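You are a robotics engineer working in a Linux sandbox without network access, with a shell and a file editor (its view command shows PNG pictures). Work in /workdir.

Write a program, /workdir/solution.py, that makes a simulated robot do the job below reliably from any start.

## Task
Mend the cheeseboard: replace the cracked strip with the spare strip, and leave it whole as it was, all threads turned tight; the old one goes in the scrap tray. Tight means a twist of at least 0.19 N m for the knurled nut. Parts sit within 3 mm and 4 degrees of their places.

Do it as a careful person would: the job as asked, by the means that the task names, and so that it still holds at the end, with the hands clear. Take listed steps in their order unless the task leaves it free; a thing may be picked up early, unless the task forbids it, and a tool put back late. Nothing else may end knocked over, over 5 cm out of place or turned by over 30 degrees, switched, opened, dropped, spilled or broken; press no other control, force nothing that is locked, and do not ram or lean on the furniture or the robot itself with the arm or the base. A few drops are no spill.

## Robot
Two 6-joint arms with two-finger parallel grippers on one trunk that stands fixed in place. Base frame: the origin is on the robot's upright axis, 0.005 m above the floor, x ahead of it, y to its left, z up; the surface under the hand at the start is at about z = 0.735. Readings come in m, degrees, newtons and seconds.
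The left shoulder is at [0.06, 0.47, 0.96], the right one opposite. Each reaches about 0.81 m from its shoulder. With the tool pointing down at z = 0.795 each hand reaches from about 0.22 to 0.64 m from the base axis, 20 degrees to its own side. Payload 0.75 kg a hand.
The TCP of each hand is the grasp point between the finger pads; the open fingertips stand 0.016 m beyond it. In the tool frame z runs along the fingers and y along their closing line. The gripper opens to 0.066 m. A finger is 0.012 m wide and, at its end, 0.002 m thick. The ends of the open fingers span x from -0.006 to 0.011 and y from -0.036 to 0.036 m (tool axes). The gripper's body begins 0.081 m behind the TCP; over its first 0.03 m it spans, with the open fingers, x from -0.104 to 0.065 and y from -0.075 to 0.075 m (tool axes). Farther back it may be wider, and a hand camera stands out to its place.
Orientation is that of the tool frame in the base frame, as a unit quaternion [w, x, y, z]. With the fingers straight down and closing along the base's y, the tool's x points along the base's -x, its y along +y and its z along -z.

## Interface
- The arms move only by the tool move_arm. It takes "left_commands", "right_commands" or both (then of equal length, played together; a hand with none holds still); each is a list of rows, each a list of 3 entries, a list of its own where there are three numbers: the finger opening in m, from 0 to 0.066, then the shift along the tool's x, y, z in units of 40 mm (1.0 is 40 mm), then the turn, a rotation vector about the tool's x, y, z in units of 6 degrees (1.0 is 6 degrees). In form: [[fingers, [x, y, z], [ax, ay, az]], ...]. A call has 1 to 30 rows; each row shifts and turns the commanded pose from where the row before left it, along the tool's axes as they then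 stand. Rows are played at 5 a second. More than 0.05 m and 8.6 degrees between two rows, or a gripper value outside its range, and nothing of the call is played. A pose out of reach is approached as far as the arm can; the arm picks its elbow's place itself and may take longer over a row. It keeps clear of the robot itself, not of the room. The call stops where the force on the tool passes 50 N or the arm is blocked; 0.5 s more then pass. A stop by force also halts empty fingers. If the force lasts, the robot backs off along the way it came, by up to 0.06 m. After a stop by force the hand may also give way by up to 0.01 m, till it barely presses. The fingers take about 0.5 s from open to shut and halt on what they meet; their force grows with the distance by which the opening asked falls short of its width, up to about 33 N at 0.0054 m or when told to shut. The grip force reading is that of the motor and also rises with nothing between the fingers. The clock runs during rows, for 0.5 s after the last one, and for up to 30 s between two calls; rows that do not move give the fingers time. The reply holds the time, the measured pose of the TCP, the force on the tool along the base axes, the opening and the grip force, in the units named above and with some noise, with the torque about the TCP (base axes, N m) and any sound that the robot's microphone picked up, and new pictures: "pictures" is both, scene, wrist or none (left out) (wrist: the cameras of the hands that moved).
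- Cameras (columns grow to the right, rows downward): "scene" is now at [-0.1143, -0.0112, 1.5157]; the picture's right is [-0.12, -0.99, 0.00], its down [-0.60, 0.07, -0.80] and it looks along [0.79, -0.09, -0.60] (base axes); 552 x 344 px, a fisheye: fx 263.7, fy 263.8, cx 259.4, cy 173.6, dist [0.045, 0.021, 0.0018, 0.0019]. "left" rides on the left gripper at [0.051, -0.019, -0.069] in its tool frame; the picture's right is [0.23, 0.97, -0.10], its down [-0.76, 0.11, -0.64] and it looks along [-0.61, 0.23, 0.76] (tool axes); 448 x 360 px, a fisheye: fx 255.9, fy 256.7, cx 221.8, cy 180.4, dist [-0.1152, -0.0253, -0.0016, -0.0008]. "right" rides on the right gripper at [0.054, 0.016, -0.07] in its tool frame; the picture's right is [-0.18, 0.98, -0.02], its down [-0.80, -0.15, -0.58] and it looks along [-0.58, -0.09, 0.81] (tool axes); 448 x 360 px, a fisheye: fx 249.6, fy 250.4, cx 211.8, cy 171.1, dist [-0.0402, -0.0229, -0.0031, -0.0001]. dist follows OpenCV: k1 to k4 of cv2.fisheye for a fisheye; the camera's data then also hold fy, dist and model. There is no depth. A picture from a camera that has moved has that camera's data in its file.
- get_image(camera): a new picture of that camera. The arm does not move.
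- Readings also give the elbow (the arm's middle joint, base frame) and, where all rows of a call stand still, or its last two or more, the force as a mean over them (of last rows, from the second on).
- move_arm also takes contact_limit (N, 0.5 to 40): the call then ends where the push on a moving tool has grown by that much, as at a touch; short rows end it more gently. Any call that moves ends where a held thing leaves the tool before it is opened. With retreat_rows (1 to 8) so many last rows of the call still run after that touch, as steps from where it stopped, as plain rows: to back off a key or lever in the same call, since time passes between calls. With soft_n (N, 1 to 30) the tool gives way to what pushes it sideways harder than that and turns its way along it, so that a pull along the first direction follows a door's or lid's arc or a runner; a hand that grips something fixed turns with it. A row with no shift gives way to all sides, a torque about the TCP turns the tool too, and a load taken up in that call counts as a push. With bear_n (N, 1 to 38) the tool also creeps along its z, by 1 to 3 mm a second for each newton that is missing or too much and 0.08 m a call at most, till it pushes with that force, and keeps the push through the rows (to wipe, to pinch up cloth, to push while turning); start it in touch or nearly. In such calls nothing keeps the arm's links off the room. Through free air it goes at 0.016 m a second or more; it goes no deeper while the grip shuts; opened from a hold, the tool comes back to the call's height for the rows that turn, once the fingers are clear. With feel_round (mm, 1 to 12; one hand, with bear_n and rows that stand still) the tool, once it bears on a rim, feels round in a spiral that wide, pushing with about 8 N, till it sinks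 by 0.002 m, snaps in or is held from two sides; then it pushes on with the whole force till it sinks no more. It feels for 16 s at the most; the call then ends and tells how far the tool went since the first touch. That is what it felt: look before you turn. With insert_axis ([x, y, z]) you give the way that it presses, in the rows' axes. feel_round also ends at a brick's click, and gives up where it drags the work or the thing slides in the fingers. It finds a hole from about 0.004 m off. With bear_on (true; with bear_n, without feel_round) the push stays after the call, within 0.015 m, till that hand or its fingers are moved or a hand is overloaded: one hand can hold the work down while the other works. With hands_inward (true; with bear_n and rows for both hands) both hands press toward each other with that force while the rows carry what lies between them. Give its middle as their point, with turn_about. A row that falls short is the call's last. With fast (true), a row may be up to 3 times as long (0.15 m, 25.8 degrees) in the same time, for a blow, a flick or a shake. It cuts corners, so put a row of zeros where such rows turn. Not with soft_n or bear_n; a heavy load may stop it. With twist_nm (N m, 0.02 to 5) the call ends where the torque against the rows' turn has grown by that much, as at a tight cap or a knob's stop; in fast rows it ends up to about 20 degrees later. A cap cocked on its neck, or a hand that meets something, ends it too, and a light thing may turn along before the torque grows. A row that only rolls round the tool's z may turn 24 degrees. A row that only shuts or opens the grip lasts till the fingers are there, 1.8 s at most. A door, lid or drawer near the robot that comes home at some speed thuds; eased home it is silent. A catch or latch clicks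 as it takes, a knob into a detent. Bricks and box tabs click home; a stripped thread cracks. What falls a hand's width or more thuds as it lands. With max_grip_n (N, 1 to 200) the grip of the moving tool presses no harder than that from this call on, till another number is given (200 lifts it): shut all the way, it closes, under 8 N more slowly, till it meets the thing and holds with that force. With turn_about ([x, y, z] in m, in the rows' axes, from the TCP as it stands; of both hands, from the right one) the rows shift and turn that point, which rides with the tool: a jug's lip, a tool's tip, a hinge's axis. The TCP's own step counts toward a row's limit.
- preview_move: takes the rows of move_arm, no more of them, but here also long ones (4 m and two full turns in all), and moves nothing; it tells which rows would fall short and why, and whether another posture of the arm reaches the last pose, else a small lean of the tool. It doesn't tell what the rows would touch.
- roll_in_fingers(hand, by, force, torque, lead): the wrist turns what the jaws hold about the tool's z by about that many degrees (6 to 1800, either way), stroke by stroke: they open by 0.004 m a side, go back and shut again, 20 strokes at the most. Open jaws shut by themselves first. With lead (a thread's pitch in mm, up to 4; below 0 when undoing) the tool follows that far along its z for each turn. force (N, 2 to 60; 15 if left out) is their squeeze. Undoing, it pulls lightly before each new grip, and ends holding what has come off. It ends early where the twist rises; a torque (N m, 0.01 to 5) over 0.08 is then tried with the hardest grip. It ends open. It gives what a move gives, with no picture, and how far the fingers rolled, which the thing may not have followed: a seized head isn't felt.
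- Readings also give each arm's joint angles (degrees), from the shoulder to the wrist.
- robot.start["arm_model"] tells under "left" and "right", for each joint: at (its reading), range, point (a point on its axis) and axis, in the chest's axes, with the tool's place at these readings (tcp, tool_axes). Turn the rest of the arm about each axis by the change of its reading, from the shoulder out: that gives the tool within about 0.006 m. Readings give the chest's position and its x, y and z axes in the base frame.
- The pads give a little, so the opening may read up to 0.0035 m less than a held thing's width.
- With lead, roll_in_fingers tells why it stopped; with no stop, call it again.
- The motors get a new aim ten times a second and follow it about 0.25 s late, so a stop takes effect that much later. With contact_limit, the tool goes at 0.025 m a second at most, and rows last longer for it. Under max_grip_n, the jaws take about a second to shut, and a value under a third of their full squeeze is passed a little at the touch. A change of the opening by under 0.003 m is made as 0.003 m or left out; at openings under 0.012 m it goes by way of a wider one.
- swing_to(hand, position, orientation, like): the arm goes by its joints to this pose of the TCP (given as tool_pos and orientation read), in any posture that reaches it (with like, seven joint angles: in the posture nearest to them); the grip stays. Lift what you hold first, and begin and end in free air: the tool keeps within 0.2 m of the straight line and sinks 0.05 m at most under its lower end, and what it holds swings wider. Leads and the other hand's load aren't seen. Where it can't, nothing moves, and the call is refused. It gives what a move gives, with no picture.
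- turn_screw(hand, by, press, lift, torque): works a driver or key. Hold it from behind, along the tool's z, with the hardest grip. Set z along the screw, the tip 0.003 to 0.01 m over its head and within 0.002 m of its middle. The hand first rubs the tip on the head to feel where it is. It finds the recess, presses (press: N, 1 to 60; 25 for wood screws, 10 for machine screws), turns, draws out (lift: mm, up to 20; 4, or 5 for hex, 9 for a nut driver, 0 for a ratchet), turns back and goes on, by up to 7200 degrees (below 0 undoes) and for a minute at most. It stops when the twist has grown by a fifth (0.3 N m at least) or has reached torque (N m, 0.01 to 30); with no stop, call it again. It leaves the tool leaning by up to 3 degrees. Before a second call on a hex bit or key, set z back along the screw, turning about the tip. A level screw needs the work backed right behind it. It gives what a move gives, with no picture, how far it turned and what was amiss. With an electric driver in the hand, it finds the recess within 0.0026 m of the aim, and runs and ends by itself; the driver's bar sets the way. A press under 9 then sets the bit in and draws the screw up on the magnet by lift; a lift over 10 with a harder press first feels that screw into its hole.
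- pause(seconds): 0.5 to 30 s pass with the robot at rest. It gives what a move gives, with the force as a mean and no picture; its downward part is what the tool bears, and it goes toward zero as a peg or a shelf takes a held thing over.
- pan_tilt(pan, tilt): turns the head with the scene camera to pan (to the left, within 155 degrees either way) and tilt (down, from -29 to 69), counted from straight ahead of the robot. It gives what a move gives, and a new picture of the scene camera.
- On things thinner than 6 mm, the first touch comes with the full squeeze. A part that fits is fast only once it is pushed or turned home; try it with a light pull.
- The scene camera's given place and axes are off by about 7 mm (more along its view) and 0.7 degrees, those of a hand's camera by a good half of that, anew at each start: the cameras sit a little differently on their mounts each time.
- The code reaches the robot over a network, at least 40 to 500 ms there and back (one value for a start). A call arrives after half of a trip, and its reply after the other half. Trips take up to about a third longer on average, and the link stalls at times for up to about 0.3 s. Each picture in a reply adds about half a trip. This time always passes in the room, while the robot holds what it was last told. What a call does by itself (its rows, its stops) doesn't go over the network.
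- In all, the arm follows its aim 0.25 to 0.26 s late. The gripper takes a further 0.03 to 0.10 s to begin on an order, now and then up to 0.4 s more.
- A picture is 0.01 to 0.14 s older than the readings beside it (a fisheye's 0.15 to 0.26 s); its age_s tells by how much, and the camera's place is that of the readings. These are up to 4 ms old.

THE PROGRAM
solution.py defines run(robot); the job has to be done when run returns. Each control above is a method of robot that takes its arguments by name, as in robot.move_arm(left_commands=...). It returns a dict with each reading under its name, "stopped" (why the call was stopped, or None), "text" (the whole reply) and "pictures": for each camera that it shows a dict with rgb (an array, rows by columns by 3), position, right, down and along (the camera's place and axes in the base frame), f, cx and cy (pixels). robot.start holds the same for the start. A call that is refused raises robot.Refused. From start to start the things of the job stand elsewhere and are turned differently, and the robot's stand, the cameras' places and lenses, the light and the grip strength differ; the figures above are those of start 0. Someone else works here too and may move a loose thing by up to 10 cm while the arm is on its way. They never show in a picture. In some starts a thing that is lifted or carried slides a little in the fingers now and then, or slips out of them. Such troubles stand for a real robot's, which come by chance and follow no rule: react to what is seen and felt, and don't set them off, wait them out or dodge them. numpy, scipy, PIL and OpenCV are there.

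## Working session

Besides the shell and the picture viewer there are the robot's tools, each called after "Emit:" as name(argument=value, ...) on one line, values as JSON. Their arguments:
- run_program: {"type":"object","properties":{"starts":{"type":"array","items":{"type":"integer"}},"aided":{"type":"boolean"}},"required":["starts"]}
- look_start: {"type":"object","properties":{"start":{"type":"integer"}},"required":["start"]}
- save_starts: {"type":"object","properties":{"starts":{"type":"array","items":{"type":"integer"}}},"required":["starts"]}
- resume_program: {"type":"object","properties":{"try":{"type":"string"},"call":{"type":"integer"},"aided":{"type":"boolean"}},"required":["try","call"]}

Start 0 reads:
clock: 0.0
left_tool_pos: [0.3105, 0.1719, 1.0933]
left_orientation: [-0.004, -0.001, 1.0, 0.006]
left_wrist_force: [0.7, 0.8, 1.0]
left_ft_torque: [-0.05, -0.01, -0.01]
left_grip_width: 0.0661
left_grip_force: 0.1
left_joint angles: [50.0, 6.9, 0.0, 74.9, 0.0, 99.0, 50.0]
left_elbow: [0.1209, 0.3969, 1.2511]
right_tool_pos: [0.2766, -0.087, 1.0602]
right_orientation: [-0.003, -0.002, 1.0, -0.007]
right_wrist_force: [0.7, -0.1, -0.8]
right_ft_torque: [0.01, 0.0, -0.02]
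right_grip_width: 0.0661
right_grip_force: 0.1
right_joint angles: [60.5, 17.0, 0.0, 67.2, 0.0, 96.7, 60.3]
right_elbow: [0.1309, -0.3439, 1.23]
chest position: [0.0001, 0.0001, 0.9601]
chest axes: [[1.0, 0.0003, 0.0], [-0.0003, 1.0, 0.0], [0.0, 0.0, 1.0]]
head pan, tilt: [-6.9, 37.1]
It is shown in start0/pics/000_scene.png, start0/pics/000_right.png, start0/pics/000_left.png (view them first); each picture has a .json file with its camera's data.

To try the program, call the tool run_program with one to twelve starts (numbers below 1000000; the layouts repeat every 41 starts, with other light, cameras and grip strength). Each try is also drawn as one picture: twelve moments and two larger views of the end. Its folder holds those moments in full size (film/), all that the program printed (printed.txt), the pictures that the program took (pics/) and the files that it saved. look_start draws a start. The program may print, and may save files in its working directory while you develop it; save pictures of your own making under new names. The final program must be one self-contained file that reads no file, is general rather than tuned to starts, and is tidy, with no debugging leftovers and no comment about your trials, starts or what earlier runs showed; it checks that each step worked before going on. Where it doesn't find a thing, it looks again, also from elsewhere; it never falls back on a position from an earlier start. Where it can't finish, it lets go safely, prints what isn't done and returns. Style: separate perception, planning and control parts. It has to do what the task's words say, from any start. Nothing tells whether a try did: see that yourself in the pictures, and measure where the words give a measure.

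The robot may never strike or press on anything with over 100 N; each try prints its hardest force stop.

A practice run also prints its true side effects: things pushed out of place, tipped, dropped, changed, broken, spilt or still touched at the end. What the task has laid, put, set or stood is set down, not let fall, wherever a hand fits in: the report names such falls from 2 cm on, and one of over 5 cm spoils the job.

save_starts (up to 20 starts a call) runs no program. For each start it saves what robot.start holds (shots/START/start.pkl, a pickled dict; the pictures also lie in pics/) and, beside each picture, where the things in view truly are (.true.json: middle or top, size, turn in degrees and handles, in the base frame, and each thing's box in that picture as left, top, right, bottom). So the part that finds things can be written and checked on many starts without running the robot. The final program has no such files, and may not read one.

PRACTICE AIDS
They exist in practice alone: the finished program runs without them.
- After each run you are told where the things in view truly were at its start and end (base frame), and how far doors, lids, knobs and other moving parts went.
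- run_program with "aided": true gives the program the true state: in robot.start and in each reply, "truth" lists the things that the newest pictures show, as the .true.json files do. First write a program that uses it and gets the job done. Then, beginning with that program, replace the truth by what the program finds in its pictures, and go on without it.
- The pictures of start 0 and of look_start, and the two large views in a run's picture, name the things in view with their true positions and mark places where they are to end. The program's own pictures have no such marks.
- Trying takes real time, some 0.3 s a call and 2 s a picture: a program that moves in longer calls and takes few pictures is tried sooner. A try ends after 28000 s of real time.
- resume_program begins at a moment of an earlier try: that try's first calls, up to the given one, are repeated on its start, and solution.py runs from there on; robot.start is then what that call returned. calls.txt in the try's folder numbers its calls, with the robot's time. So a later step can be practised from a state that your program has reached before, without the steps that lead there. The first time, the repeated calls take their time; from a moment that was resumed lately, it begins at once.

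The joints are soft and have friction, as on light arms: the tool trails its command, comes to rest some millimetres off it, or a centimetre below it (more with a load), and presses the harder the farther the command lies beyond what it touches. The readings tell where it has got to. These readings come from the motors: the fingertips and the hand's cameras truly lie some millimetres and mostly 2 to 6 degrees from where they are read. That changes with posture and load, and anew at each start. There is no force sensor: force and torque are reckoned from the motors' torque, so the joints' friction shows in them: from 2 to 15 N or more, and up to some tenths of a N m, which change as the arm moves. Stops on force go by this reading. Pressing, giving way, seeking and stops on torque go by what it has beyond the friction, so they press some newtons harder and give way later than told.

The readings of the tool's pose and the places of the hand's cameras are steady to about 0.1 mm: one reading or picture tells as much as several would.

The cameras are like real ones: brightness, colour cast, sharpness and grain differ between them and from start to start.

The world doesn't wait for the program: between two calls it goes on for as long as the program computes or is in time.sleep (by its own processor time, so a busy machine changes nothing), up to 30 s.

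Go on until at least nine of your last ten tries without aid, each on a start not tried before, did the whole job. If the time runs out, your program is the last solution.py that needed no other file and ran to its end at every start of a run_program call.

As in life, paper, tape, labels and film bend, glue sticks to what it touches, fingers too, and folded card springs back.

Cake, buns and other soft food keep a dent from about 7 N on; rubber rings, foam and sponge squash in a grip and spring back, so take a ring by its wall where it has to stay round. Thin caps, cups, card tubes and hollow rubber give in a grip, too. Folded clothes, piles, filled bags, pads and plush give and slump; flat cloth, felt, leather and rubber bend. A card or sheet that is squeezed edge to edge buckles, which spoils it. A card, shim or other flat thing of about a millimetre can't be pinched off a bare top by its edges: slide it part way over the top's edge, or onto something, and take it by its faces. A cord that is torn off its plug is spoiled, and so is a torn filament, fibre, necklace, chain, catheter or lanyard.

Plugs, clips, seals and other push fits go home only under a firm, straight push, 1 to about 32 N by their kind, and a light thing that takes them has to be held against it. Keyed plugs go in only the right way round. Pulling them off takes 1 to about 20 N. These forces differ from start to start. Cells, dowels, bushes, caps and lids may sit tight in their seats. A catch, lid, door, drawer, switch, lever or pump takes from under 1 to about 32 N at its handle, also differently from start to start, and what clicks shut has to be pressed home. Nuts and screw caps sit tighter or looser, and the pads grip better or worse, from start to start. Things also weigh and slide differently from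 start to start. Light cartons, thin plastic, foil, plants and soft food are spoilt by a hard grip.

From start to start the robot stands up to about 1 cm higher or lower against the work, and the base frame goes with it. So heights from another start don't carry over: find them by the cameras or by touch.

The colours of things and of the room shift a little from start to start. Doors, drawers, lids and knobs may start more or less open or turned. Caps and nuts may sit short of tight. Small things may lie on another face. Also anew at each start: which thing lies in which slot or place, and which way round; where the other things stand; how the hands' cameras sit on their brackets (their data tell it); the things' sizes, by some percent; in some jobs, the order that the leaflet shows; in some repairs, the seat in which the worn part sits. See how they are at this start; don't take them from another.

```bash
cd /workdir; ls -laR . | head -50; for f in start0/pics/*.json; do echo $f; cat $f; echo; done; nproc; free -g; python3 -c "import cv2, scipy, numpy; print(cv2.__version__, scipy.__version__, numpy.__version__)"
```

```text
.:
total 16
drwxr-xr-x  4 agent agent 4096 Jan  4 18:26 .
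drwxr-xr-x 22 root  root  4096 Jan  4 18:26 ..
drwxr-xr-x  2 agent agent 4096 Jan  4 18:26 pics
drwxr-xr-x  3 agent agent 4096 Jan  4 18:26 start0

./pics:
total 8
drwxr-xr-x 2 agent agent 4096 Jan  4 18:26 .
drwxr-xr-x 4 agent agent 4096 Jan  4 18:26 ..

./start0:
total 12
drwxr-xr-x 3 agent agent 4096 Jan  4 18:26 .
drwxr-xr-x 4 agent agent 4096 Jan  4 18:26 ..
drwxr-xr-x 2 agent agent 4096 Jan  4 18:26 pics

./start0/pics:
total 764
drwxr-xr-x 2 agent agent   4096 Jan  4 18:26 .
drwxr-xr-x 3 agent agent   4096 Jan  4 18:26 ..
-rw-r--r-- 1 agent agent    277 Jan  1  1970 000_left.json
-rw-r--r-- 1 agent agent 243829 Jan  1  1970 000_left.png
-rw-r--r-- 1 agent agent    278 Jan  1  1970 000_right.json
-rw-r--r-- 1 agent agent 216413 Jan  1  1970 000_right.png
-rw-r--r-- 1 agent agent    273 Jan  1  1970 000_scene.json
-rw-r--r-- 1 agent agent 296020 Jan  1  1970 000_scene.png
start0/pics/000_left.json
{"position": [0.2599, 0.1525, 1.1616], "right": [-0.2292, 0.9663, 0.1175], "down": [0.7625, 0.1031, 0.6387], "along": [0.6051, 0.2361, -0.7604], "f": 255.9, "cx": 221.8, "cy": 180.4, "fy": 256.7, "dist": [-0.1152, -0.0253, -0.0016, -0.0008], "model": "fisheye", "age_s": 0.224}
start0/pics/000_right.json
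{"position": [0.221, -0.0689, 1.1315], "right": [0.1735, 0.9849, 0.0038], "down": [0.8025, -0.1435, 0.5791], "along": [0.5709, -0.0974, -0.8152], "f": 249.6, "cx": 211.8, "cy": 171.1, "fy": 250.4, "dist": [-0.0402, -0.0229, -0.0031, -0.0001], "model": "fisheye", "age_s": 0.201}
start0/pics/000_scene.json
{"position": [-0.1143, -0.0112, 1.5157], "right": [-0.119, -0.9929, 0.0], "down": [-0.5993, 0.0718, -0.7973], "along": [0.7916, -0.0949, -0.6036], "f": 263.7, "cx": 259.4, "cy": 173.6, "fy": 263.8, "dist": [0.045, 0.021, 0.0018, 0.0019], "model": "fisheye", "age_s": 0.201}
2
               total        used        free      shared  buff/cache   available
Mem:               3           0           3           0           0           3
Swap:              0           0           0
4.12.0 1.16.1 2.3.5
```

View /workdir/start0/pics/000_scene.png

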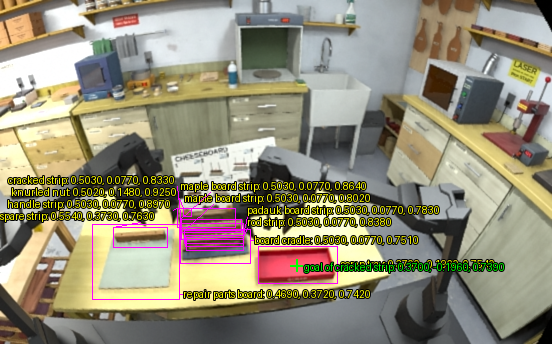

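View /workdir/start0/pics/000_right.png

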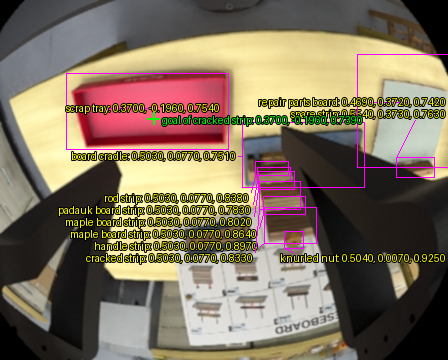

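View /workdir/start0/pics/000_left.png

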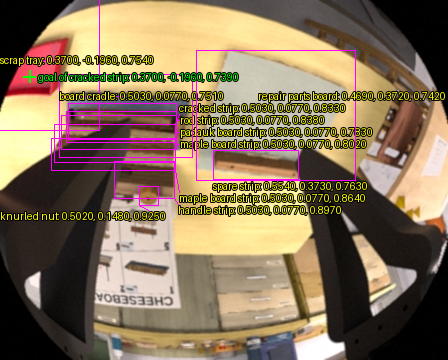

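Emit:
save_starts(starts=[0,1,2,3,4,5,6,7,8,9,10,11,12,13,14,15,16,17,18,19])

```text
shots/0: start.pkl, pics/000_scene.true.json, pics/000_right.true.json, pics/000_left.true.json
shots/1: start.pkl, pics/000_scene.true.json, pics/000_right.true.json, pics/000_left.true.json
shots/2: start.pkl, pics/000_scene.true.json, pics/000_right.true.json, pics/000_left.true.json
shots/3: start.pkl, pics/000_scene.true.json, pics/000_right.true.json, pics/000_left.true.json
shots/4: start.pkl, pics/000_scene.true.json, pics/000_right.true.json, pics/000_left.true.json
shots/5: start.pkl, pics/000_scene.true.json, pics/000_right.true.json, pics/000_left.true.json
shots/6: start.pkl, pics/000_scene.true.json, pics/000_right.true.json, pics/000_left.true.json
shots/7: start.pkl, pics/000_scene.true.json, pics/000_right.true.json, pics/000_left.true.json
shots/8: start.pkl, pics/000_scene.true.json, pics/000_right.true.json, pics/000_left.true.json
shots/9: start.pkl, pics/000_scene.true.json, pics/000_right.true.json, pics/000_left.true.json
shots/10: start.pkl, pics/000_scene.true.json, pics/000_right.true.json, pics/000_left.true.json
shots/11: start.pkl, pics/000_scene.true.json, pics/000_right.true.json, pics/000_left.true.json
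shots/12: start.pkl, pics/000_scene.true.json, pics/000_right.true.json, pics/000_left.true.json
shots/13: start.pkl, pics/000_scene.true.json, pics/000_right.true.json, pics/000_left.true.json
shots/14: start.pkl, pics/000_scene.true.json, pics/000_right.true.json, pics/000_left.true.json
shots/15: start.pkl, pics/000_scene.true.json, pics/000_right.true.json, pics/000_left.true.json
shots/16: start.pkl, pics/000_scene.true.json, pics/000_right.true.json, pics/000_left.true.json
shots/17: start.pkl, pics/000_scene.true.json, pics/000_right.true.json, pics/000_left.true.json
shots/18: start.pkl, pics/000_scene.true.json, pics/000_right.true.json, pics/000_left.true.json
shots/19: start.pkl, pics/000_scene.true.json, pics/000_right.true.json, pics/000_left.true.json
```

```bash
cd /workdir; ls -R shots/0; cat shots/0/pics/*scene*.true.json
```

```text
shots/0:
pics
start.pkl

shots/0/pics:
000_left.json
000_left.png
000_left.true.json
000_right.json
000_right.png
000_right.true.json
000_scene.json
000_scene.png
000_scene.true.json
{"time_s": 0.0, "things": [{"name": "rod strip", "centre": [0.503, 0.077, 0.838], "size": [0.207, 0.021, 0.179], "yaw": -89.0, "tilt": 0, "foot_top_z": [0.748, 0.928], "box": [186, 237, 243, 250]}, {"name": "padauk board strip", "centre": [0.503, 0.077, 0.783], "size": [0.207, 0.021, 0.013], "yaw": -89.0, "tilt": 0, "foot_top_z": [0.777, 0.79], "box": [185, 235, 243, 246]}, {"name": "maple board strip", "centre": [0.503, 0.077, 0.802], "size": [0.207, 0.021, 0.024], "yaw": -89.0, "tilt": 0, "foot_top_z": [0.79, 0.814], "box": [184, 230, 243, 243]}, {"name": "spare strip", "centre": [0.554, 0.373, 0.763], "size": [0.207, 0.021, 0.038], "yaw": -89.0, "tilt": 0, "foot_top_z": [0.744, 0.781], "box": [113, 227, 167, 247]}, {"name": "maple board strip",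 "centre": [0.503, 0.077, 0.864], "size": [0.207, 0.021, 0.024], "yaw": -89.0, "tilt": 0, "foot_top_z": [0.852, 0.876], "box": [180, 219, 241, 232]}, {"name": "handle strip", "centre": [0.503, 0.077, 0.897], "size": [0.207, 0.021, 0.041], "yaw": -89.0, "tilt": 0, "foot_top_z": [0.876, 0.918], "box": [177, 208, 235, 227]}, {"name": "knurled nut", "centre": [0.502, 0.148, 0.925], "size": [0.024, 0.024, 0.014], "yaw": -89.0, "tilt": 0, "foot_top_z": [0.918, 0.932], "box": [183, 208, 191, 216]}, {"name": "knurled nut", "centre": [0.504, 0.007, 0.925], "size": [0.024, 0.024, 0.014], "yaw": -89.0, "tilt": 0, "foot_top_z": [0.918, 0.932]}, {"name": "cracked strip", "centre": [0.503, 0.077, 0.833], "size": [0.207, 0.021, 0.038], "yaw": -89.0, "tilt": 0, "foot_top_z": [0.814, 0.852], "box": [181, 223, 243, 239]}, {"name": "scrap tray", "top": [0.37, -0.196, 0.739], "size": [0.245, 0.104], "yaw": -96.0}, {"name": "scrap tray", "centre": [0.37, -0.196, 0.754], "size": [0.254, 0.113, 0.038], "yaw": -96.0, "tilt": 0, "foot_top_z": [0.735, 0.773], "box": [258, 246, 337, 283]}, {"name": "board cradle", "centre": [0.503, 0.077, 0.751], "size": [0.245, 0.109, 0.032], "yaw": -89.0, "tilt": 0, "foot_top_z": [0.735, 0.767], "box": [180, 229, 250, 263]}, {"name": "repair parts board", "centre": [0.469, 0.372, 0.742], "size": [0.264, 0.264, 0.014], "yaw": -89.0, "tilt": 0, "foot_top_z": [0.735, 0.749], "box": [92, 224, 179, 299]}]}
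```

```bash
cd /workdir; cat > /tmp/a.py <<'E'
import pickle, pprint, numpy as np
s=pickle.load(open('shots/0/start.pkl','rb'))
for k,v in s.items():
    if k=='pictures':
        for c,p in v.items():
            print(c,{a:(b if a!='rgb' else b.shape) for a,b in p.items()})
    else:
        print(k); pprint.pprint(v,width=200)
E
python3 /tmp/a.py
mkdir -p v
cat > mont.py <<'E'
import sys, cv2, numpy as np
def mont(ims, cols, scale=1.0):
    ims=[cv2.resize(i,None,fx=scale,fy=scale,interpolation=cv2.INTER_CUBIC if scale>1 else cv2.INTER_AREA) for i in ims]
    h=max(i.shape[0] for i in ims); w=max(i.shape[1] for i in ims)
    rows=(len(ims)+cols-1)//cols
    o=np.zeros((rows*h,cols*w,3),np.uint8)
    for k,i in enumerate(ims):
        o[k//cols*h:k//cols*h+i.shape[0],k%cols*w:k%cols*w+i.shape[1]]=i
    return o
if __name__=='__main__':
    out,cols,scale=sys.argv[1],int(sys.argv[2]),float(sys.argv[3])
    cv2.imwrite(out,mont([cv2.imread(f) for f in sys.argv[4:]],cols,scale))
E
python3 mont.py v/a.png 1 3 shots/0/pics/000_scene.png
python3 mont.py v/b.png 2 2 shots/0/pics/000_left.png shots/0/pics/000_right.png
python3 mont.py v/c.png 3 1 shots/{1,2,3,4,5,6,7,8,9,10,11,12}/pics/000_scene.png
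```

```text
stopped
None
text
('clock: 0.0\n'
 'left_tool_pos: [0.3105, 0.1719, 1.0933]\n'
 'left_orientation: [-0.004, -0.001, 1.0, 0.006]\n'
 'left_wrist_force: [0.7, 0.8, 1.0]\n'
 'left_ft_torque: [-0.05, -0.01, -0.01]\n'
 'left_grip_width: 0.0661\n'
 'left_grip_force: 0.1\n'
 'left_joint angles: [50.0, 6.9, 0.0, 74.9, 0.0, 99.0, 50.0]\n'
 'left_elbow: [0.1209, 0.3969, 1.2511]\n'
 'right_tool_pos: [0.2766, -0.087, 1.0602]\n'
 'right_orientation: [-0.003, -0.002, 1.0, -0.007]\n'
 'right_wrist_force: [0.7, -0.1, -0.8]\n'
 'right_ft_torque: [0.01, 0.0, -0.02]\n'
 'right_grip_width: 0.0661\n'
 'right_grip_force: 0.1\n'
 'right_joint angles: [60.5, 17.0, 0.0, 67.2, 0.0, 96.7, 60.3]\n'
 'right_elbow: [0.1309, -0.3439, 1.23]\n'
 'chest position: [0.0001, 0.0001, 0.9601]\n'
 'chest axes: [[1.0, 0.0003, 0.0], [-0.0003, 1.0, 0.0], [0.0, 0.0, 1.0]]\n'
 'head pan, tilt: [-6.9, 37.1]')
clock
0.0
left_tool_pos
[0.3105, 0.1719, 1.0933]
left_orientation
[-0.004, -0.001, 1.0, 0.006]
left_wrist_force
[0.7, 0.8, 1.0]
left_ft_torque
[-0.05, -0.01, -0.01]
left_grip_width
0.0661
left_grip_force
0.1
left_joint angles
[50.0, 6.9, 0.0, 74.9, 0.0, 99.0, 50.0]
left_elbow
[0.1209, 0.3969, 1.2511]
right_tool_pos
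[0.2766, -0.087, 1.0602]
right_orientation
[-0.003, -0.002, 1.0, -0.007]
right_wrist_force
[0.7, -0.1, -0.8]
right_ft_torque
[0.01, 0.0, -0.02]
right_grip_width
0.0661
right_grip_force
0.1
right_joint angles
[60.5, 17.0, 0.0, 67.2, 0.0, 96.7, 60.3]
right_elbow
[0.1309, -0.3439, 1.23]
chest position
[0.0001, 0.0001, 0.9601]
chest axes
[[1.0, 0.0003, 0.0], [-0.0003, 1.0, 0.0], [0.0, 0.0, 1.0]]
head pan, tilt
[-6.9, 37.1]
scene {'position': array([-0.1143, -0.0112,  1.5157]), 'right': array([-0.119 , -0.9929,  0.    ]), 'down': array([-0.5993,  0.0718, -0.7973]), 'along': array([ 0.7916, -0.0949, -0.6036]), 'f': 263.7, 'cx': 259.4, 'cy': 173.6, 'fy': 263.8, 'dist': array([0.045 , 0.021 , 0.0018, 0.0019]), 'model': 'fisheye', 'age_s': 0.201, 'rgb': (344, 552, 3)}
right {'position': array([ 0.221 , -0.0689,  1.1315]), 'right': array([0.1735, 0.9849, 0.0038]), 'down': array([ 0.8025, -0.1435,  0.5791]), 'along': array([ 0.5709, -0.0974, -0.8152]), 'f': 249.6, 'cx': 211.8, 'cy': 171.1, 'fy': 250.4, 'dist': array([-0.0402, -0.0229, -0.0031, -0.0001]), 'model': 'fisheye', 'age_s': 0.201, 'rgb': (360, 448, 3)}
left {'position': array([0.2599, 0.1525, 1.1616]), 'right': array([-0.2292,  0.9663,  0.1175]), 'down': array([0.7625, 0.1031, 0.6387]), 'along': array([ 0.6051,  0.2361, -0.7604]), 'f': 255.9, 'cx': 221.8, 'cy': 180.4, 'fy': 256.7, 'dist': array([-0.1152, -0.0253, -0.0016, -0.0008]), 'model': 'fisheye', 'age_s': 0.224, 'rgb': (360, 448, 3)}
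arm_model
{'left': {'at': [49.97, 6.95, 0.01, 74.93, -0.04, 98.96, 49.95],
          'axis': [[0.0, 0.0, -1.0], [0.7658, 0.6431, 0.0], [0.0, 0.0, 0.0], [0.7658, 0.6431, 0.0], [-0.6367, 0.7581, -0.1414], [0.7657, 0.6432, 0.0006], [0.0089, -0.0115, 0.9999]],
          'point': [[0.06, 0.47, -0.048], [0.06, 0.47, 0.0], [0.06, 0.47, 0.0], [0.1213, 0.397, 0.2906], [0.2487, 0.2453, 0.3189], [0.3123, 0.1695, 0.333], [0.3114, 0.1707, 0.2283]],
          'range': [[-175.0, 175.0], [-104.0, 70.0], [0.0, 0.0], [2.0, 178.0], [-175.0, 175.0], [-105.0, 126.0], [-175.0, 175.0]],
          'slides': [False, False, False, False, False, False, False],
          'tcp': [0.3107, 0.1718, 0.1333],
          'tool_axes': [[-1.0, -0.0006, 0.0081], [-0.0005, 0.9999, 0.0115], [-0.0081, 0.0115, -0.9999]]},
 'right': {'at': [60.5, 16.98, 0.0, 67.17, 0.05, 96.74, 60.3],
           'axis': [[0.0, 0.0, 1.0], [-0.8704, 0.4924, 0.0], [0.0, 0.0, 0.0], [-0.8704, 0.4924, 0.0], [0.4898, 0.8658, 0.102], [-0.8704, 0.4923, 0.0009], [-0.0084, -0.0131, -0.9999]],
           'point': [[0.06, -0.47, -0.0481], [0.06, -0.47, 0.0], [0.06, -0.47, 0.0], [0.1312, -0.3442, 0.2695], [0.2292, -0.171, 0.2899], [0.2781, -0.0844, 0.3001], [0.2773, -0.0858, 0.1954]],
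           'range': [[-175.0, 175.0], [-104.0, 70.0], [0.0, 0.0], [2.0, 178.0], [-175.0, 175.0], [-105.0, 126.0], [-175.0, 175.0]],
           'slides': [False, False, False, False, False, False, False],
           'tcp': [0.2765, -0.087, 0.1004],
           'tool_axes': [[-1.0, -0.0028, 0.0076], [-0.0029, 0.9999, -0.0131], [-0.0076, -0.0131, -0.9999]]}}
```

View /workdir/v/a.png

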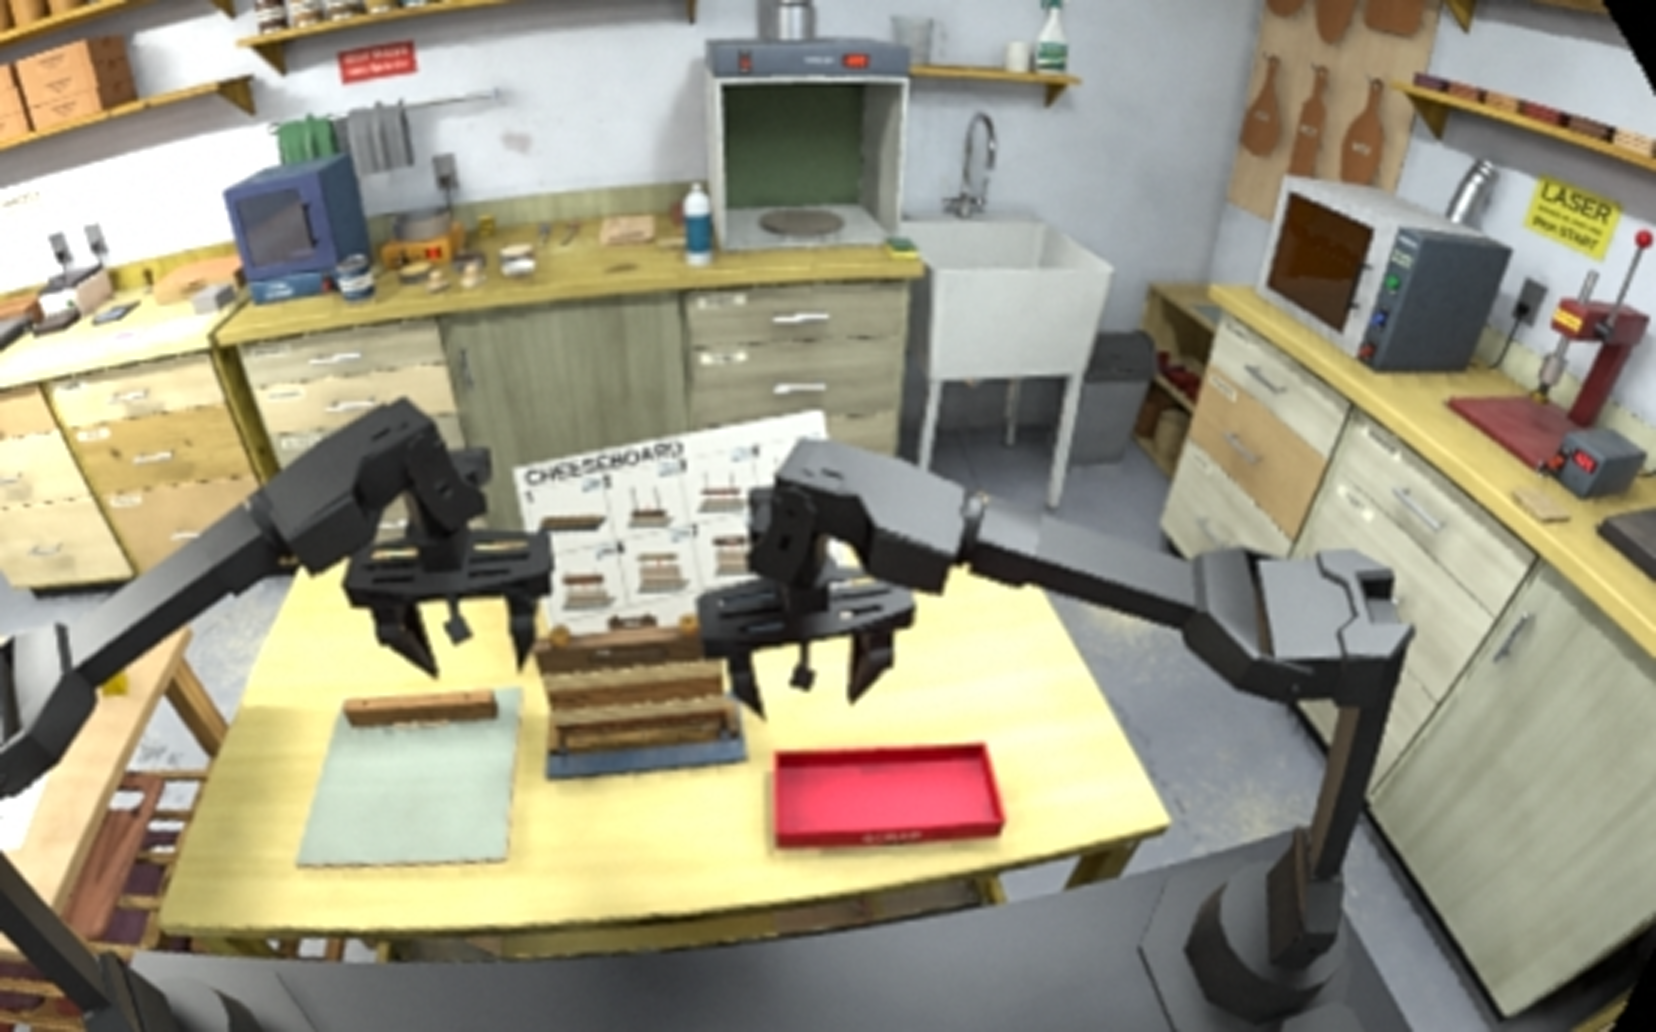

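View /workdir/v/b.png

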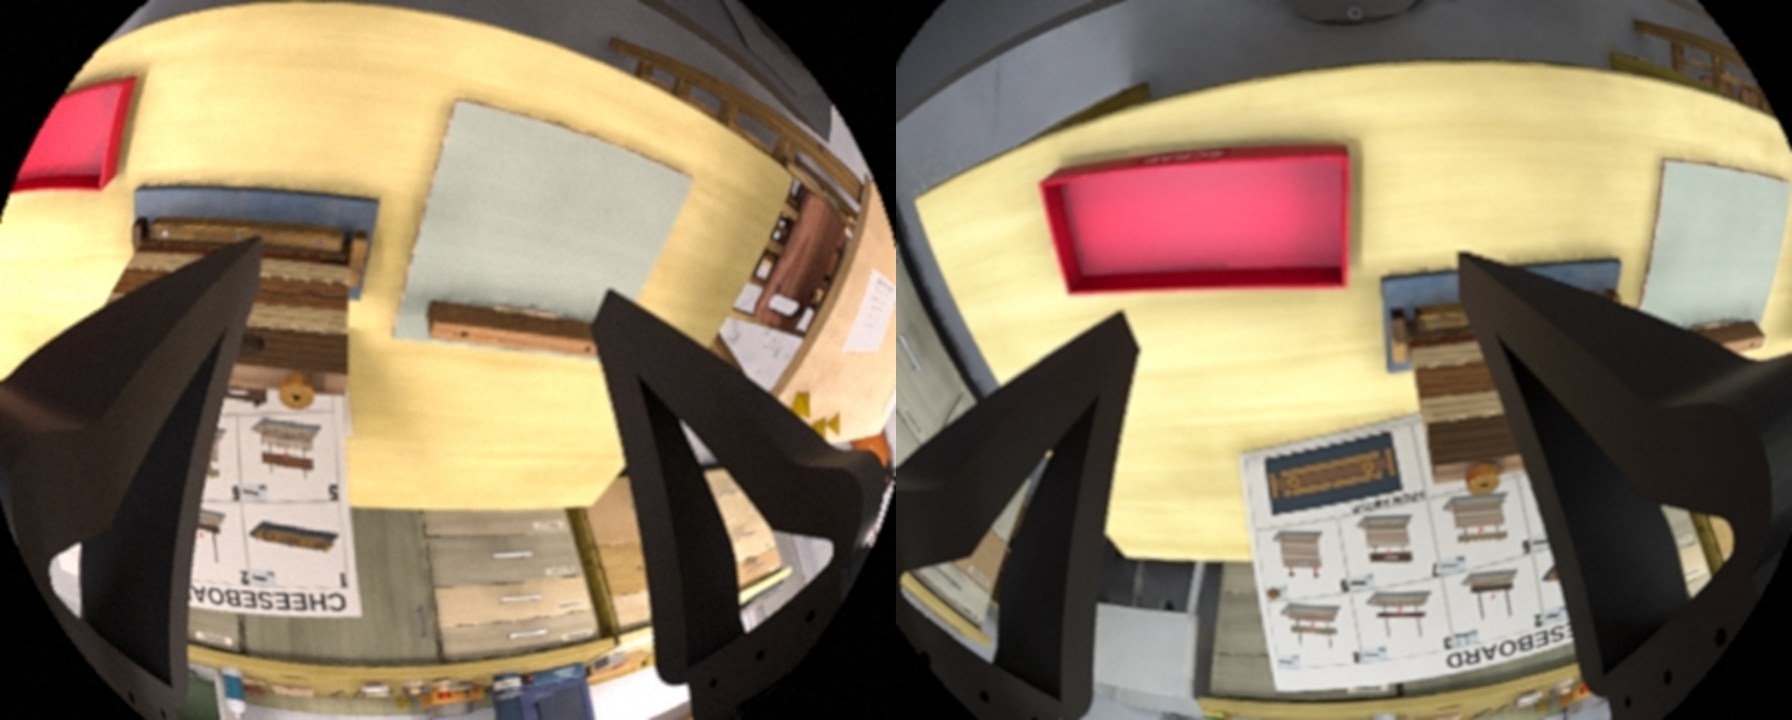

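View /workdir/v/c.png

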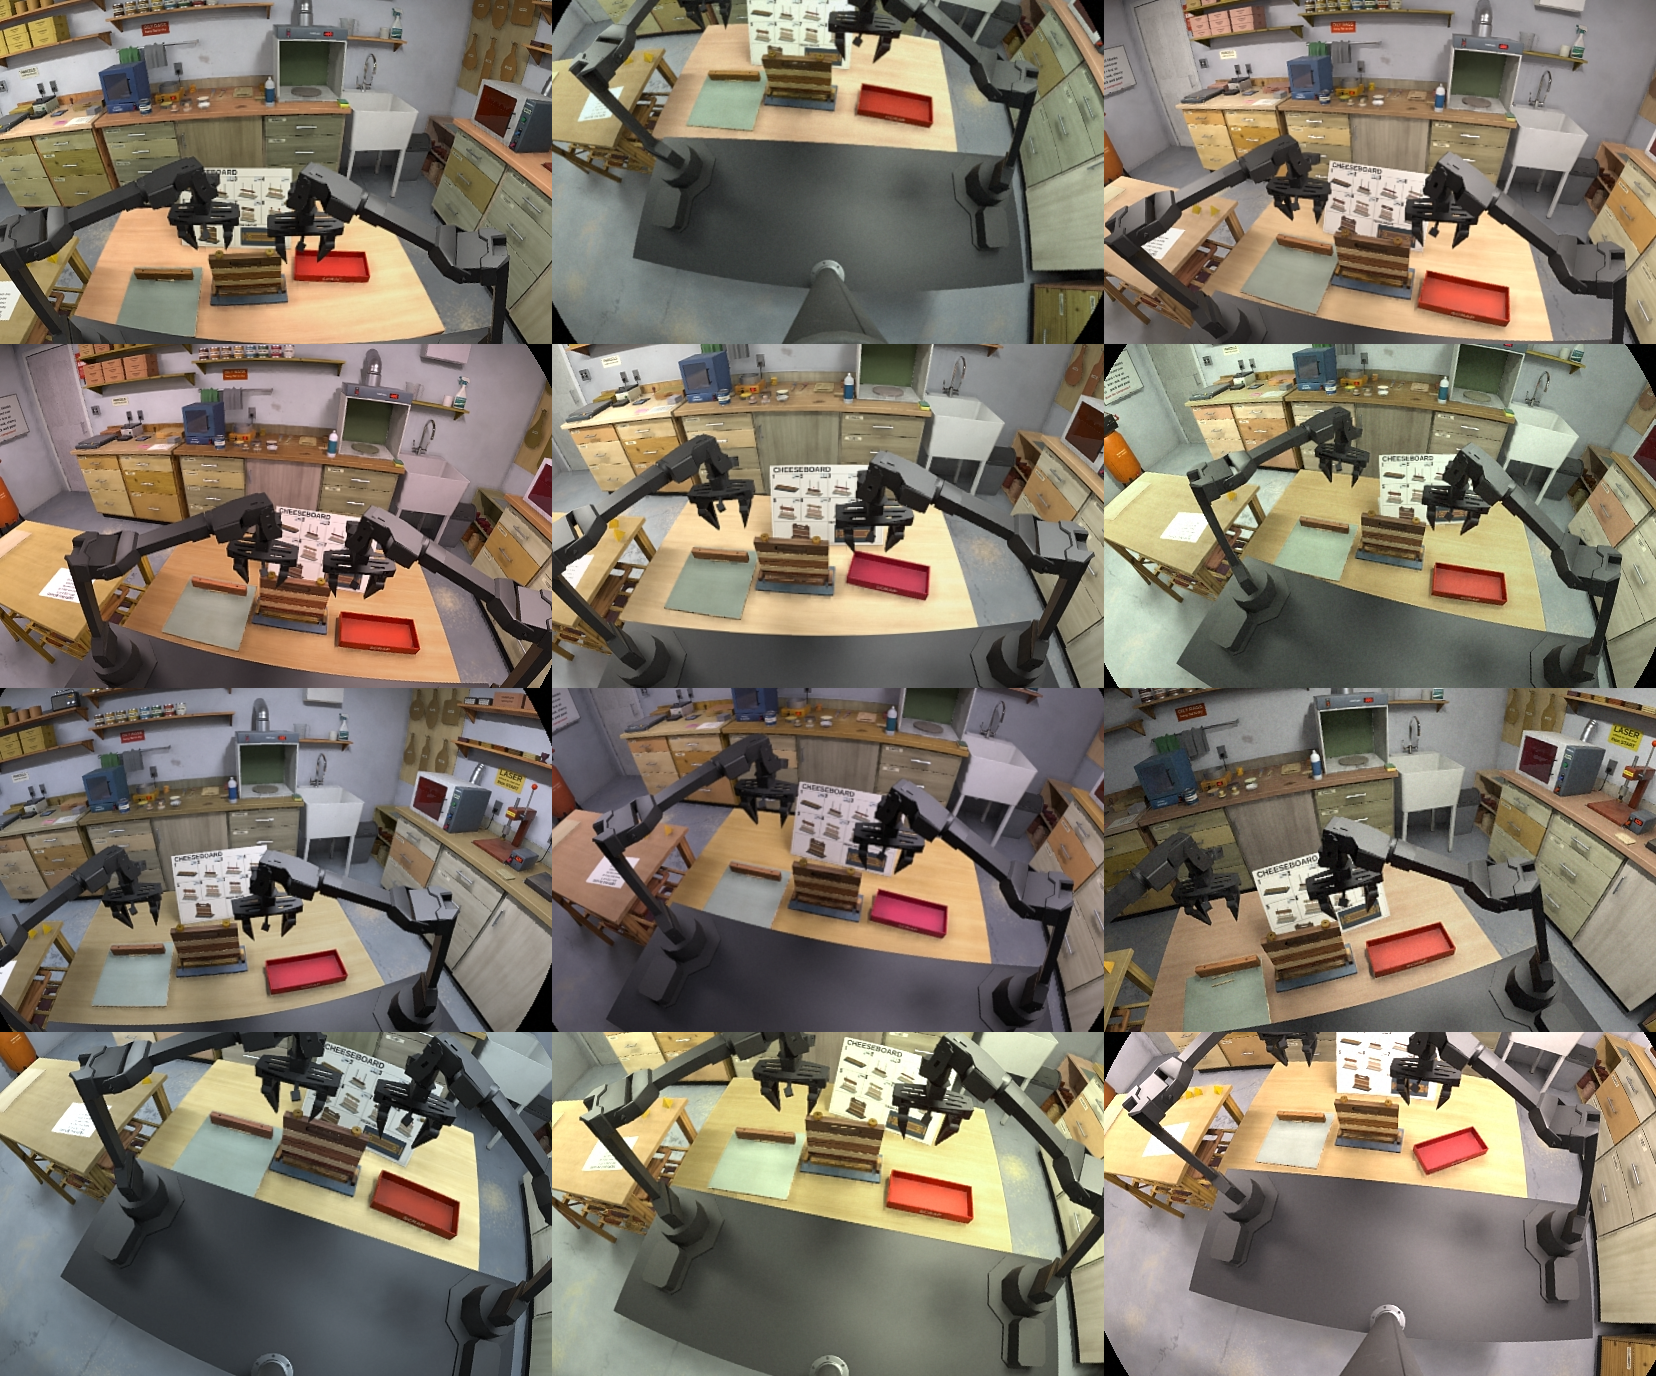

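```bash
cd /workdir; cat > truth.py <<'E'
import json,glob
def things(s):
    T={}
    for c in ('scene','left','right'):
        for t in json.load(open(f'shots/{s}/pics/000_{c}.true.json'))['things']:
            k=(t['name'],tuple(t.get('centre',t.get('top'))))
            T[k]=t
    return list(T.values())
if __name__=='__main__':
  import sys
  for s in range(int(sys.argv[1]),int(sys.argv[2])):
    T=things(s)
    st=sorted([t for t in T if 'strip' in t['name'] and 'spare' not in t['name']],key=lambda t:t['foot_top_z'][0])
    g=lambda n:[t for t in T if t['name']==n and 'centre' in t]
    r=st[0]
    print(s,r['centre'][:2],r['yaw'],r['size'],r['foot_top_z'],' '.join(f"{t['name'][:4]}{t['size'][2]*1000:.0f}" + ('' if abs(t['yaw']-r['yaw'])<3 else '*') for t in st[1:]),'top',st[-1]['foot_top_z'][1])
    import numpy as np
    n=g('knurled nut')
    print('    nuts',[(t['size'],t['foot_top_z'],t['yaw']) for t in n], round(float(np.linalg.norm(np.array(n[0]['centre'])-n[-1]['centre'])),4))
    print('    ',*[(k[:5],g(k)[0]['centre'],g(k)[0]['yaw']) for k in ('spare strip','scrap tray','repair parts board')], g('repair parts board')[0]['size'], g('repair parts board')[0]['foot_top_z'],set(t['name'] for t in T if 'strip' not in t['name'])-{'knurled nut','scrap tray','repair parts board','board cradle'})
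E
python3 truth.py 0 20
```

```text
0 [0.503, 0.077] -89.0 [0.207, 0.021, 0.179] [0.748, 0.928] pada13 mapl24 crac38 mapl24 hand41 top 0.918
    nuts [([0.024, 0.024, 0.014], [0.918, 0.932], -89.0), ([0.024, 0.024, 0.014], [0.918, 0.932], -89.0)] 0.141
     ('spare', [0.554, 0.373, 0.763], -89.0) ('scrap', [0.37, -0.196, 0.754], -96.0) ('repai', [0.469, 0.372, 0.742], -89.0) [0.264, 0.264, 0.014] [0.735, 0.749] set()
1 [0.4, 0.103] -83.0 [0.209, 0.021, 0.181] [0.745, 0.926] pada13 mapl25 crac38 mapl25 hand42 top 0.916
    nuts [([0.024, 0.024, 0.014], [0.916, 0.93], -83.0), ([0.024, 0.024, 0.014], [0.916, 0.93], -83.0)] 0.143
     ('spare', [0.421, 0.403, 0.759], -83.0) ('scrap', [0.498, -0.176, 0.751], -93.0) ('repai', [0.336, 0.393, 0.739], -83.0) [0.266, 0.266, 0.014] [0.732, 0.746] {'leaflet'}
2 [0.419, 0.138] -93.0 [0.228, 0.023, 0.197] [0.761, 0.958] pada14 mapl27 crac41 mapl27 hand46 top 0.947
    nuts [([0.026, 0.026, 0.016], [0.947, 0.962], -93.0), ([0.026, 0.026, 0.016], [0.947, 0.962], -93.0)] 0.1553
     ('spare', [0.5, 0.429, 0.776], -93.0) ('scrap', [0.388, -0.221, 0.767], -97.0) ('repai', [0.407, 0.434, 0.754], -93.0) [0.29, 0.29, 0.016] [0.746, 0.762] {'leaflet'}
3 [0.394, 0.131] -93.0 [0.235, 0.024, 0.203] [0.757, 0.96] pada15 mapl28 crac43 mapl28 hand47 top 0.949
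    nuts [([0.027, 0.027, 0.016], [0.949, 0.965], -93.0), ([0.027, 0.027, 0.016], [0.949, 0.965], -93.0)] 0.1602
     ('spare', [0.473, 0.423, 0.773], -93.0) ('scrap', [0.344, -0.181, 0.763], -99.0) ('repai', [0.377, 0.427, 0.75], -93.0) [0.299, 0.299, 0.016] [0.742, 0.758] {'leaflet'}
4 [0.416, 0.019] -90.0 [0.227, 0.023, 0.197] [0.75, 0.947] pada14 mapl27 crac41 mapl27 hand45 top 0.936
    nuts [([0.026, 0.026, 0.015], [0.936, 0.951], -90.0), ([0.026, 0.026, 0.015], [0.936, 0.951], -90.0)] 0.155
     ('spare', [0.479, 0.314, 0.766], -90.0) ('scrap', [0.379, -0.298, 0.756], -91.0) ('repai', [0.386, 0.314, 0.743], -90.0) [0.289, 0.289, 0.015] [0.736, 0.751] set()
5 [0.422, 0.109] -94.0 [0.223, 0.022, 0.193] [0.749, 0.941] pada14 mapl26 crac40 mapl26 hand45 top 0.931
    nuts [([0.026, 0.026, 0.015], [0.931, 0.946], -94.0), ([0.026, 0.026, 0.015], [0.931, 0.946], -94.0)] 0.1523
     ('spare', [0.503, 0.399, 0.764], -94.0) ('scrap', [0.426, -0.209, 0.755], -107.0) ('repai', [0.412, 0.406, 0.742], -94.0) [0.283, 0.283, 0.015] [0.734, 0.75] set()
6 [0.411, 0.121] -86.0 [0.218, 0.022, 0.189] [0.752, 0.94] pada14 mapl26 crac40 mapl26 hand44 top 0.93
    nuts [([0.025, 0.025, 0.015], [0.93, 0.945], -86.0), ([0.025, 0.025, 0.015], [0.93, 0.945], -86.0)] 0.1483
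     ('spare', [0.449, 0.42, 0.767], -86.0) ('scrap', [0.34, -0.19, 0.758], -86.0) ('repai', [0.361, 0.414, 0.745], -86.0) [0.277, 0.277, 0.015] [0.738, 0.753] set()
7 [0.445, 0.087] -91.0 [0.221, 0.022, 0.192] [0.754, 0.946] pada14 mapl26 crac40 mapl26 hand44 top 0.935
    nuts [([0.026, 0.026, 0.015], [0.935, 0.951], -91.0), ([0.026, 0.026, 0.015], [0.935, 0.951], -91.0)] 0.151
     ('spare', [0.51, 0.381, 0.77], -91.0) ('scrap', [0.338, -0.243, 0.761], -91.0) ('repai', [0.42, 0.382, 0.748], -91.0) [0.282, 0.282, 0.015] [0.74, 0.755] set()
8 [0.368, 0.112] -91.0 [0.214, 0.021, 0.186] [0.744, 0.93] pada14 mapl25 crac39 mapl25 hand43 top 0.92
    nuts [([0.025, 0.025, 0.015], [0.919, 0.934], -91.0), ([0.025, 0.025, 0.015], [0.919, 0.934], -91.0)] 0.146
     ('spare', [0.428, 0.407, 0.759], -91.0) ('scrap', [0.37, -0.186, 0.75], -97.0) ('repai', [0.34, 0.407, 0.738], -91.0) [0.273, 0.273, 0.015] [0.731, 0.745] set()
9 [0.372, 0.09] -88.0 [0.224, 0.022, 0.194] [0.757, 0.951] pada14 mapl26 crac41 mapl26 hand45 top 0.94
    nuts [([0.026, 0.026, 0.015], [0.94, 0.955], -88.0), ([0.026, 0.026, 0.015], [0.94, 0.955], -88.0)] 0.1531
     ('spare', [0.425, 0.386, 0.772], -88.0) ('scrap', [0.35, -0.23, 0.763], -90.0) ('repai', [0.299, 0.395, 0.751], -82.0) [0.285, 0.285, 0.015] [0.743, 0.758] {'leaflet'}
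10 [0.391, 0.071] -90.0 [0.235, 0.024, 0.204] [0.757, 0.961] pada15 mapl28 crac43 mapl28 hand47 top 0.95
    nuts [([0.027, 0.027, 0.016], [0.949, 0.966], -90.0), ([0.027, 0.027, 0.016], [0.949, 0.966], -90.0)] 0.161
     ('spare', [0.46, 0.366, 0.773], -90.0) ('scrap', [0.368, -0.273, 0.764], -94.0) ('repai', [0.364, 0.367, 0.75], -90.0) [0.299, 0.299, 0.016] [0.742, 0.758] {'leaflet'}
11 [0.427, 0.095] -88.0 [0.229, 0.023, 0.198] [0.763, 0.961] pada15 mapl27 crac42 mapl27 hand46 top 0.95
    nuts [([0.027, 0.027, 0.016], [0.95, 0.965], -88.0), ([0.027, 0.027, 0.016], [0.95, 0.965], -88.0)] 0.1561
     ('spare', [0.478, 0.392, 0.778], -88.0) ('scrap', [0.353, -0.213, 0.769], -90.0) ('repai', [0.385, 0.388, 0.756], -88.0) [0.291, 0.291, 0.016] [0.748, 0.764] set()
12 [0.408, 0.14] -92.0 [0.208, 0.021, 0.18] [0.743, 0.924] pada13 mapl25 crac38 mapl25 hand42 top 0.914
    nuts [([0.024, 0.024, 0.014], [0.913, 0.928], -92.0), ([0.024, 0.024, 0.014], [0.913, 0.928], -92.0)] 0.1421
     ('spare', [0.475, 0.433, 0.758], -92.0) ('scrap', [0.381, -0.162, 0.749], -61.0) ('repai', [0.39, 0.436, 0.737], -92.0) [0.265, 0.265, 0.014] [0.73, 0.744] set()
13 [0.452, 0.076] -84.0 [0.236, 0.024, 0.204] [0.752, 0.956] pada15 mapl28 crac43 mapl28 hand47 top 0.945
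    nuts [([0.027, 0.027, 0.016], [0.945, 0.961], -84.0), ([0.027, 0.027, 0.016], [0.945, 0.961], -84.0)] 0.161Traceback (most recent call last):
  File "/workdir/truth.py", line 20, in <module>
    print('    ',*[(k[:5],g(k)[0]['centre'],g(k)[0]['yaw']) for k in ('spare strip','scrap tray','repair parts board')], g('repair parts board')[0]['size'], g('repair parts board')[0]['foot_top_z'],set(t['name'] for t in T if 'strip' not in t['name'])-{'knurled nut','scrap tray','repair parts board','board cradle'})
                          ~~~~^^^
IndexError: list index out of range
```

Emit:
look_start(start=9)

```text
clock: 0.0
left_tool_pos: [0.3409, 0.243, 1.0854]
left_orientation: [-0.004, 0.0, 1.0, 0.003]
left_wrist_force: [-0.3, -0.6, -0.5]
left_ft_torque: [0.01, 0.01, 0.01]
left_grip_width: 0.066
left_grip_force: 0.0
left_joint angles: [38.9, 0.9, 0.0, 84.1, 0.1, 95.6, 38.8]
left_elbow: [0.1101, 0.4301, 1.2591]
right_tool_pos: [0.2842, -0.058, 1.0839]
right_orientation: [-0.003, -0.001, 1.0, -0.006]
right_wrist_force: [0.3, -0.6, -0.5]
right_ft_torque: [0.03, -0.03, 0.02]
right_grip_width: 0.066
right_grip_force: 0.0
right_joint angles: [61.4, 25.3, 0.0, 49.7, 0.0, 105.8, 61.3]
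right_elbow: [0.147, -0.31, 1.2061]
chest position: [0.0002, -0.0001, 0.96]
chest axes: [[1.0, 0.0, 0.0], [0.0, 1.0, 0.0], [0.0, 0.0, 1.0]]
head pan, tilt: [-16.7, 38.1]
pictures: runs/002_start9/pics/000_scene.png, runs/002_start9/pics/000_right.png, runs/002_start9/pics/000_left.png
```

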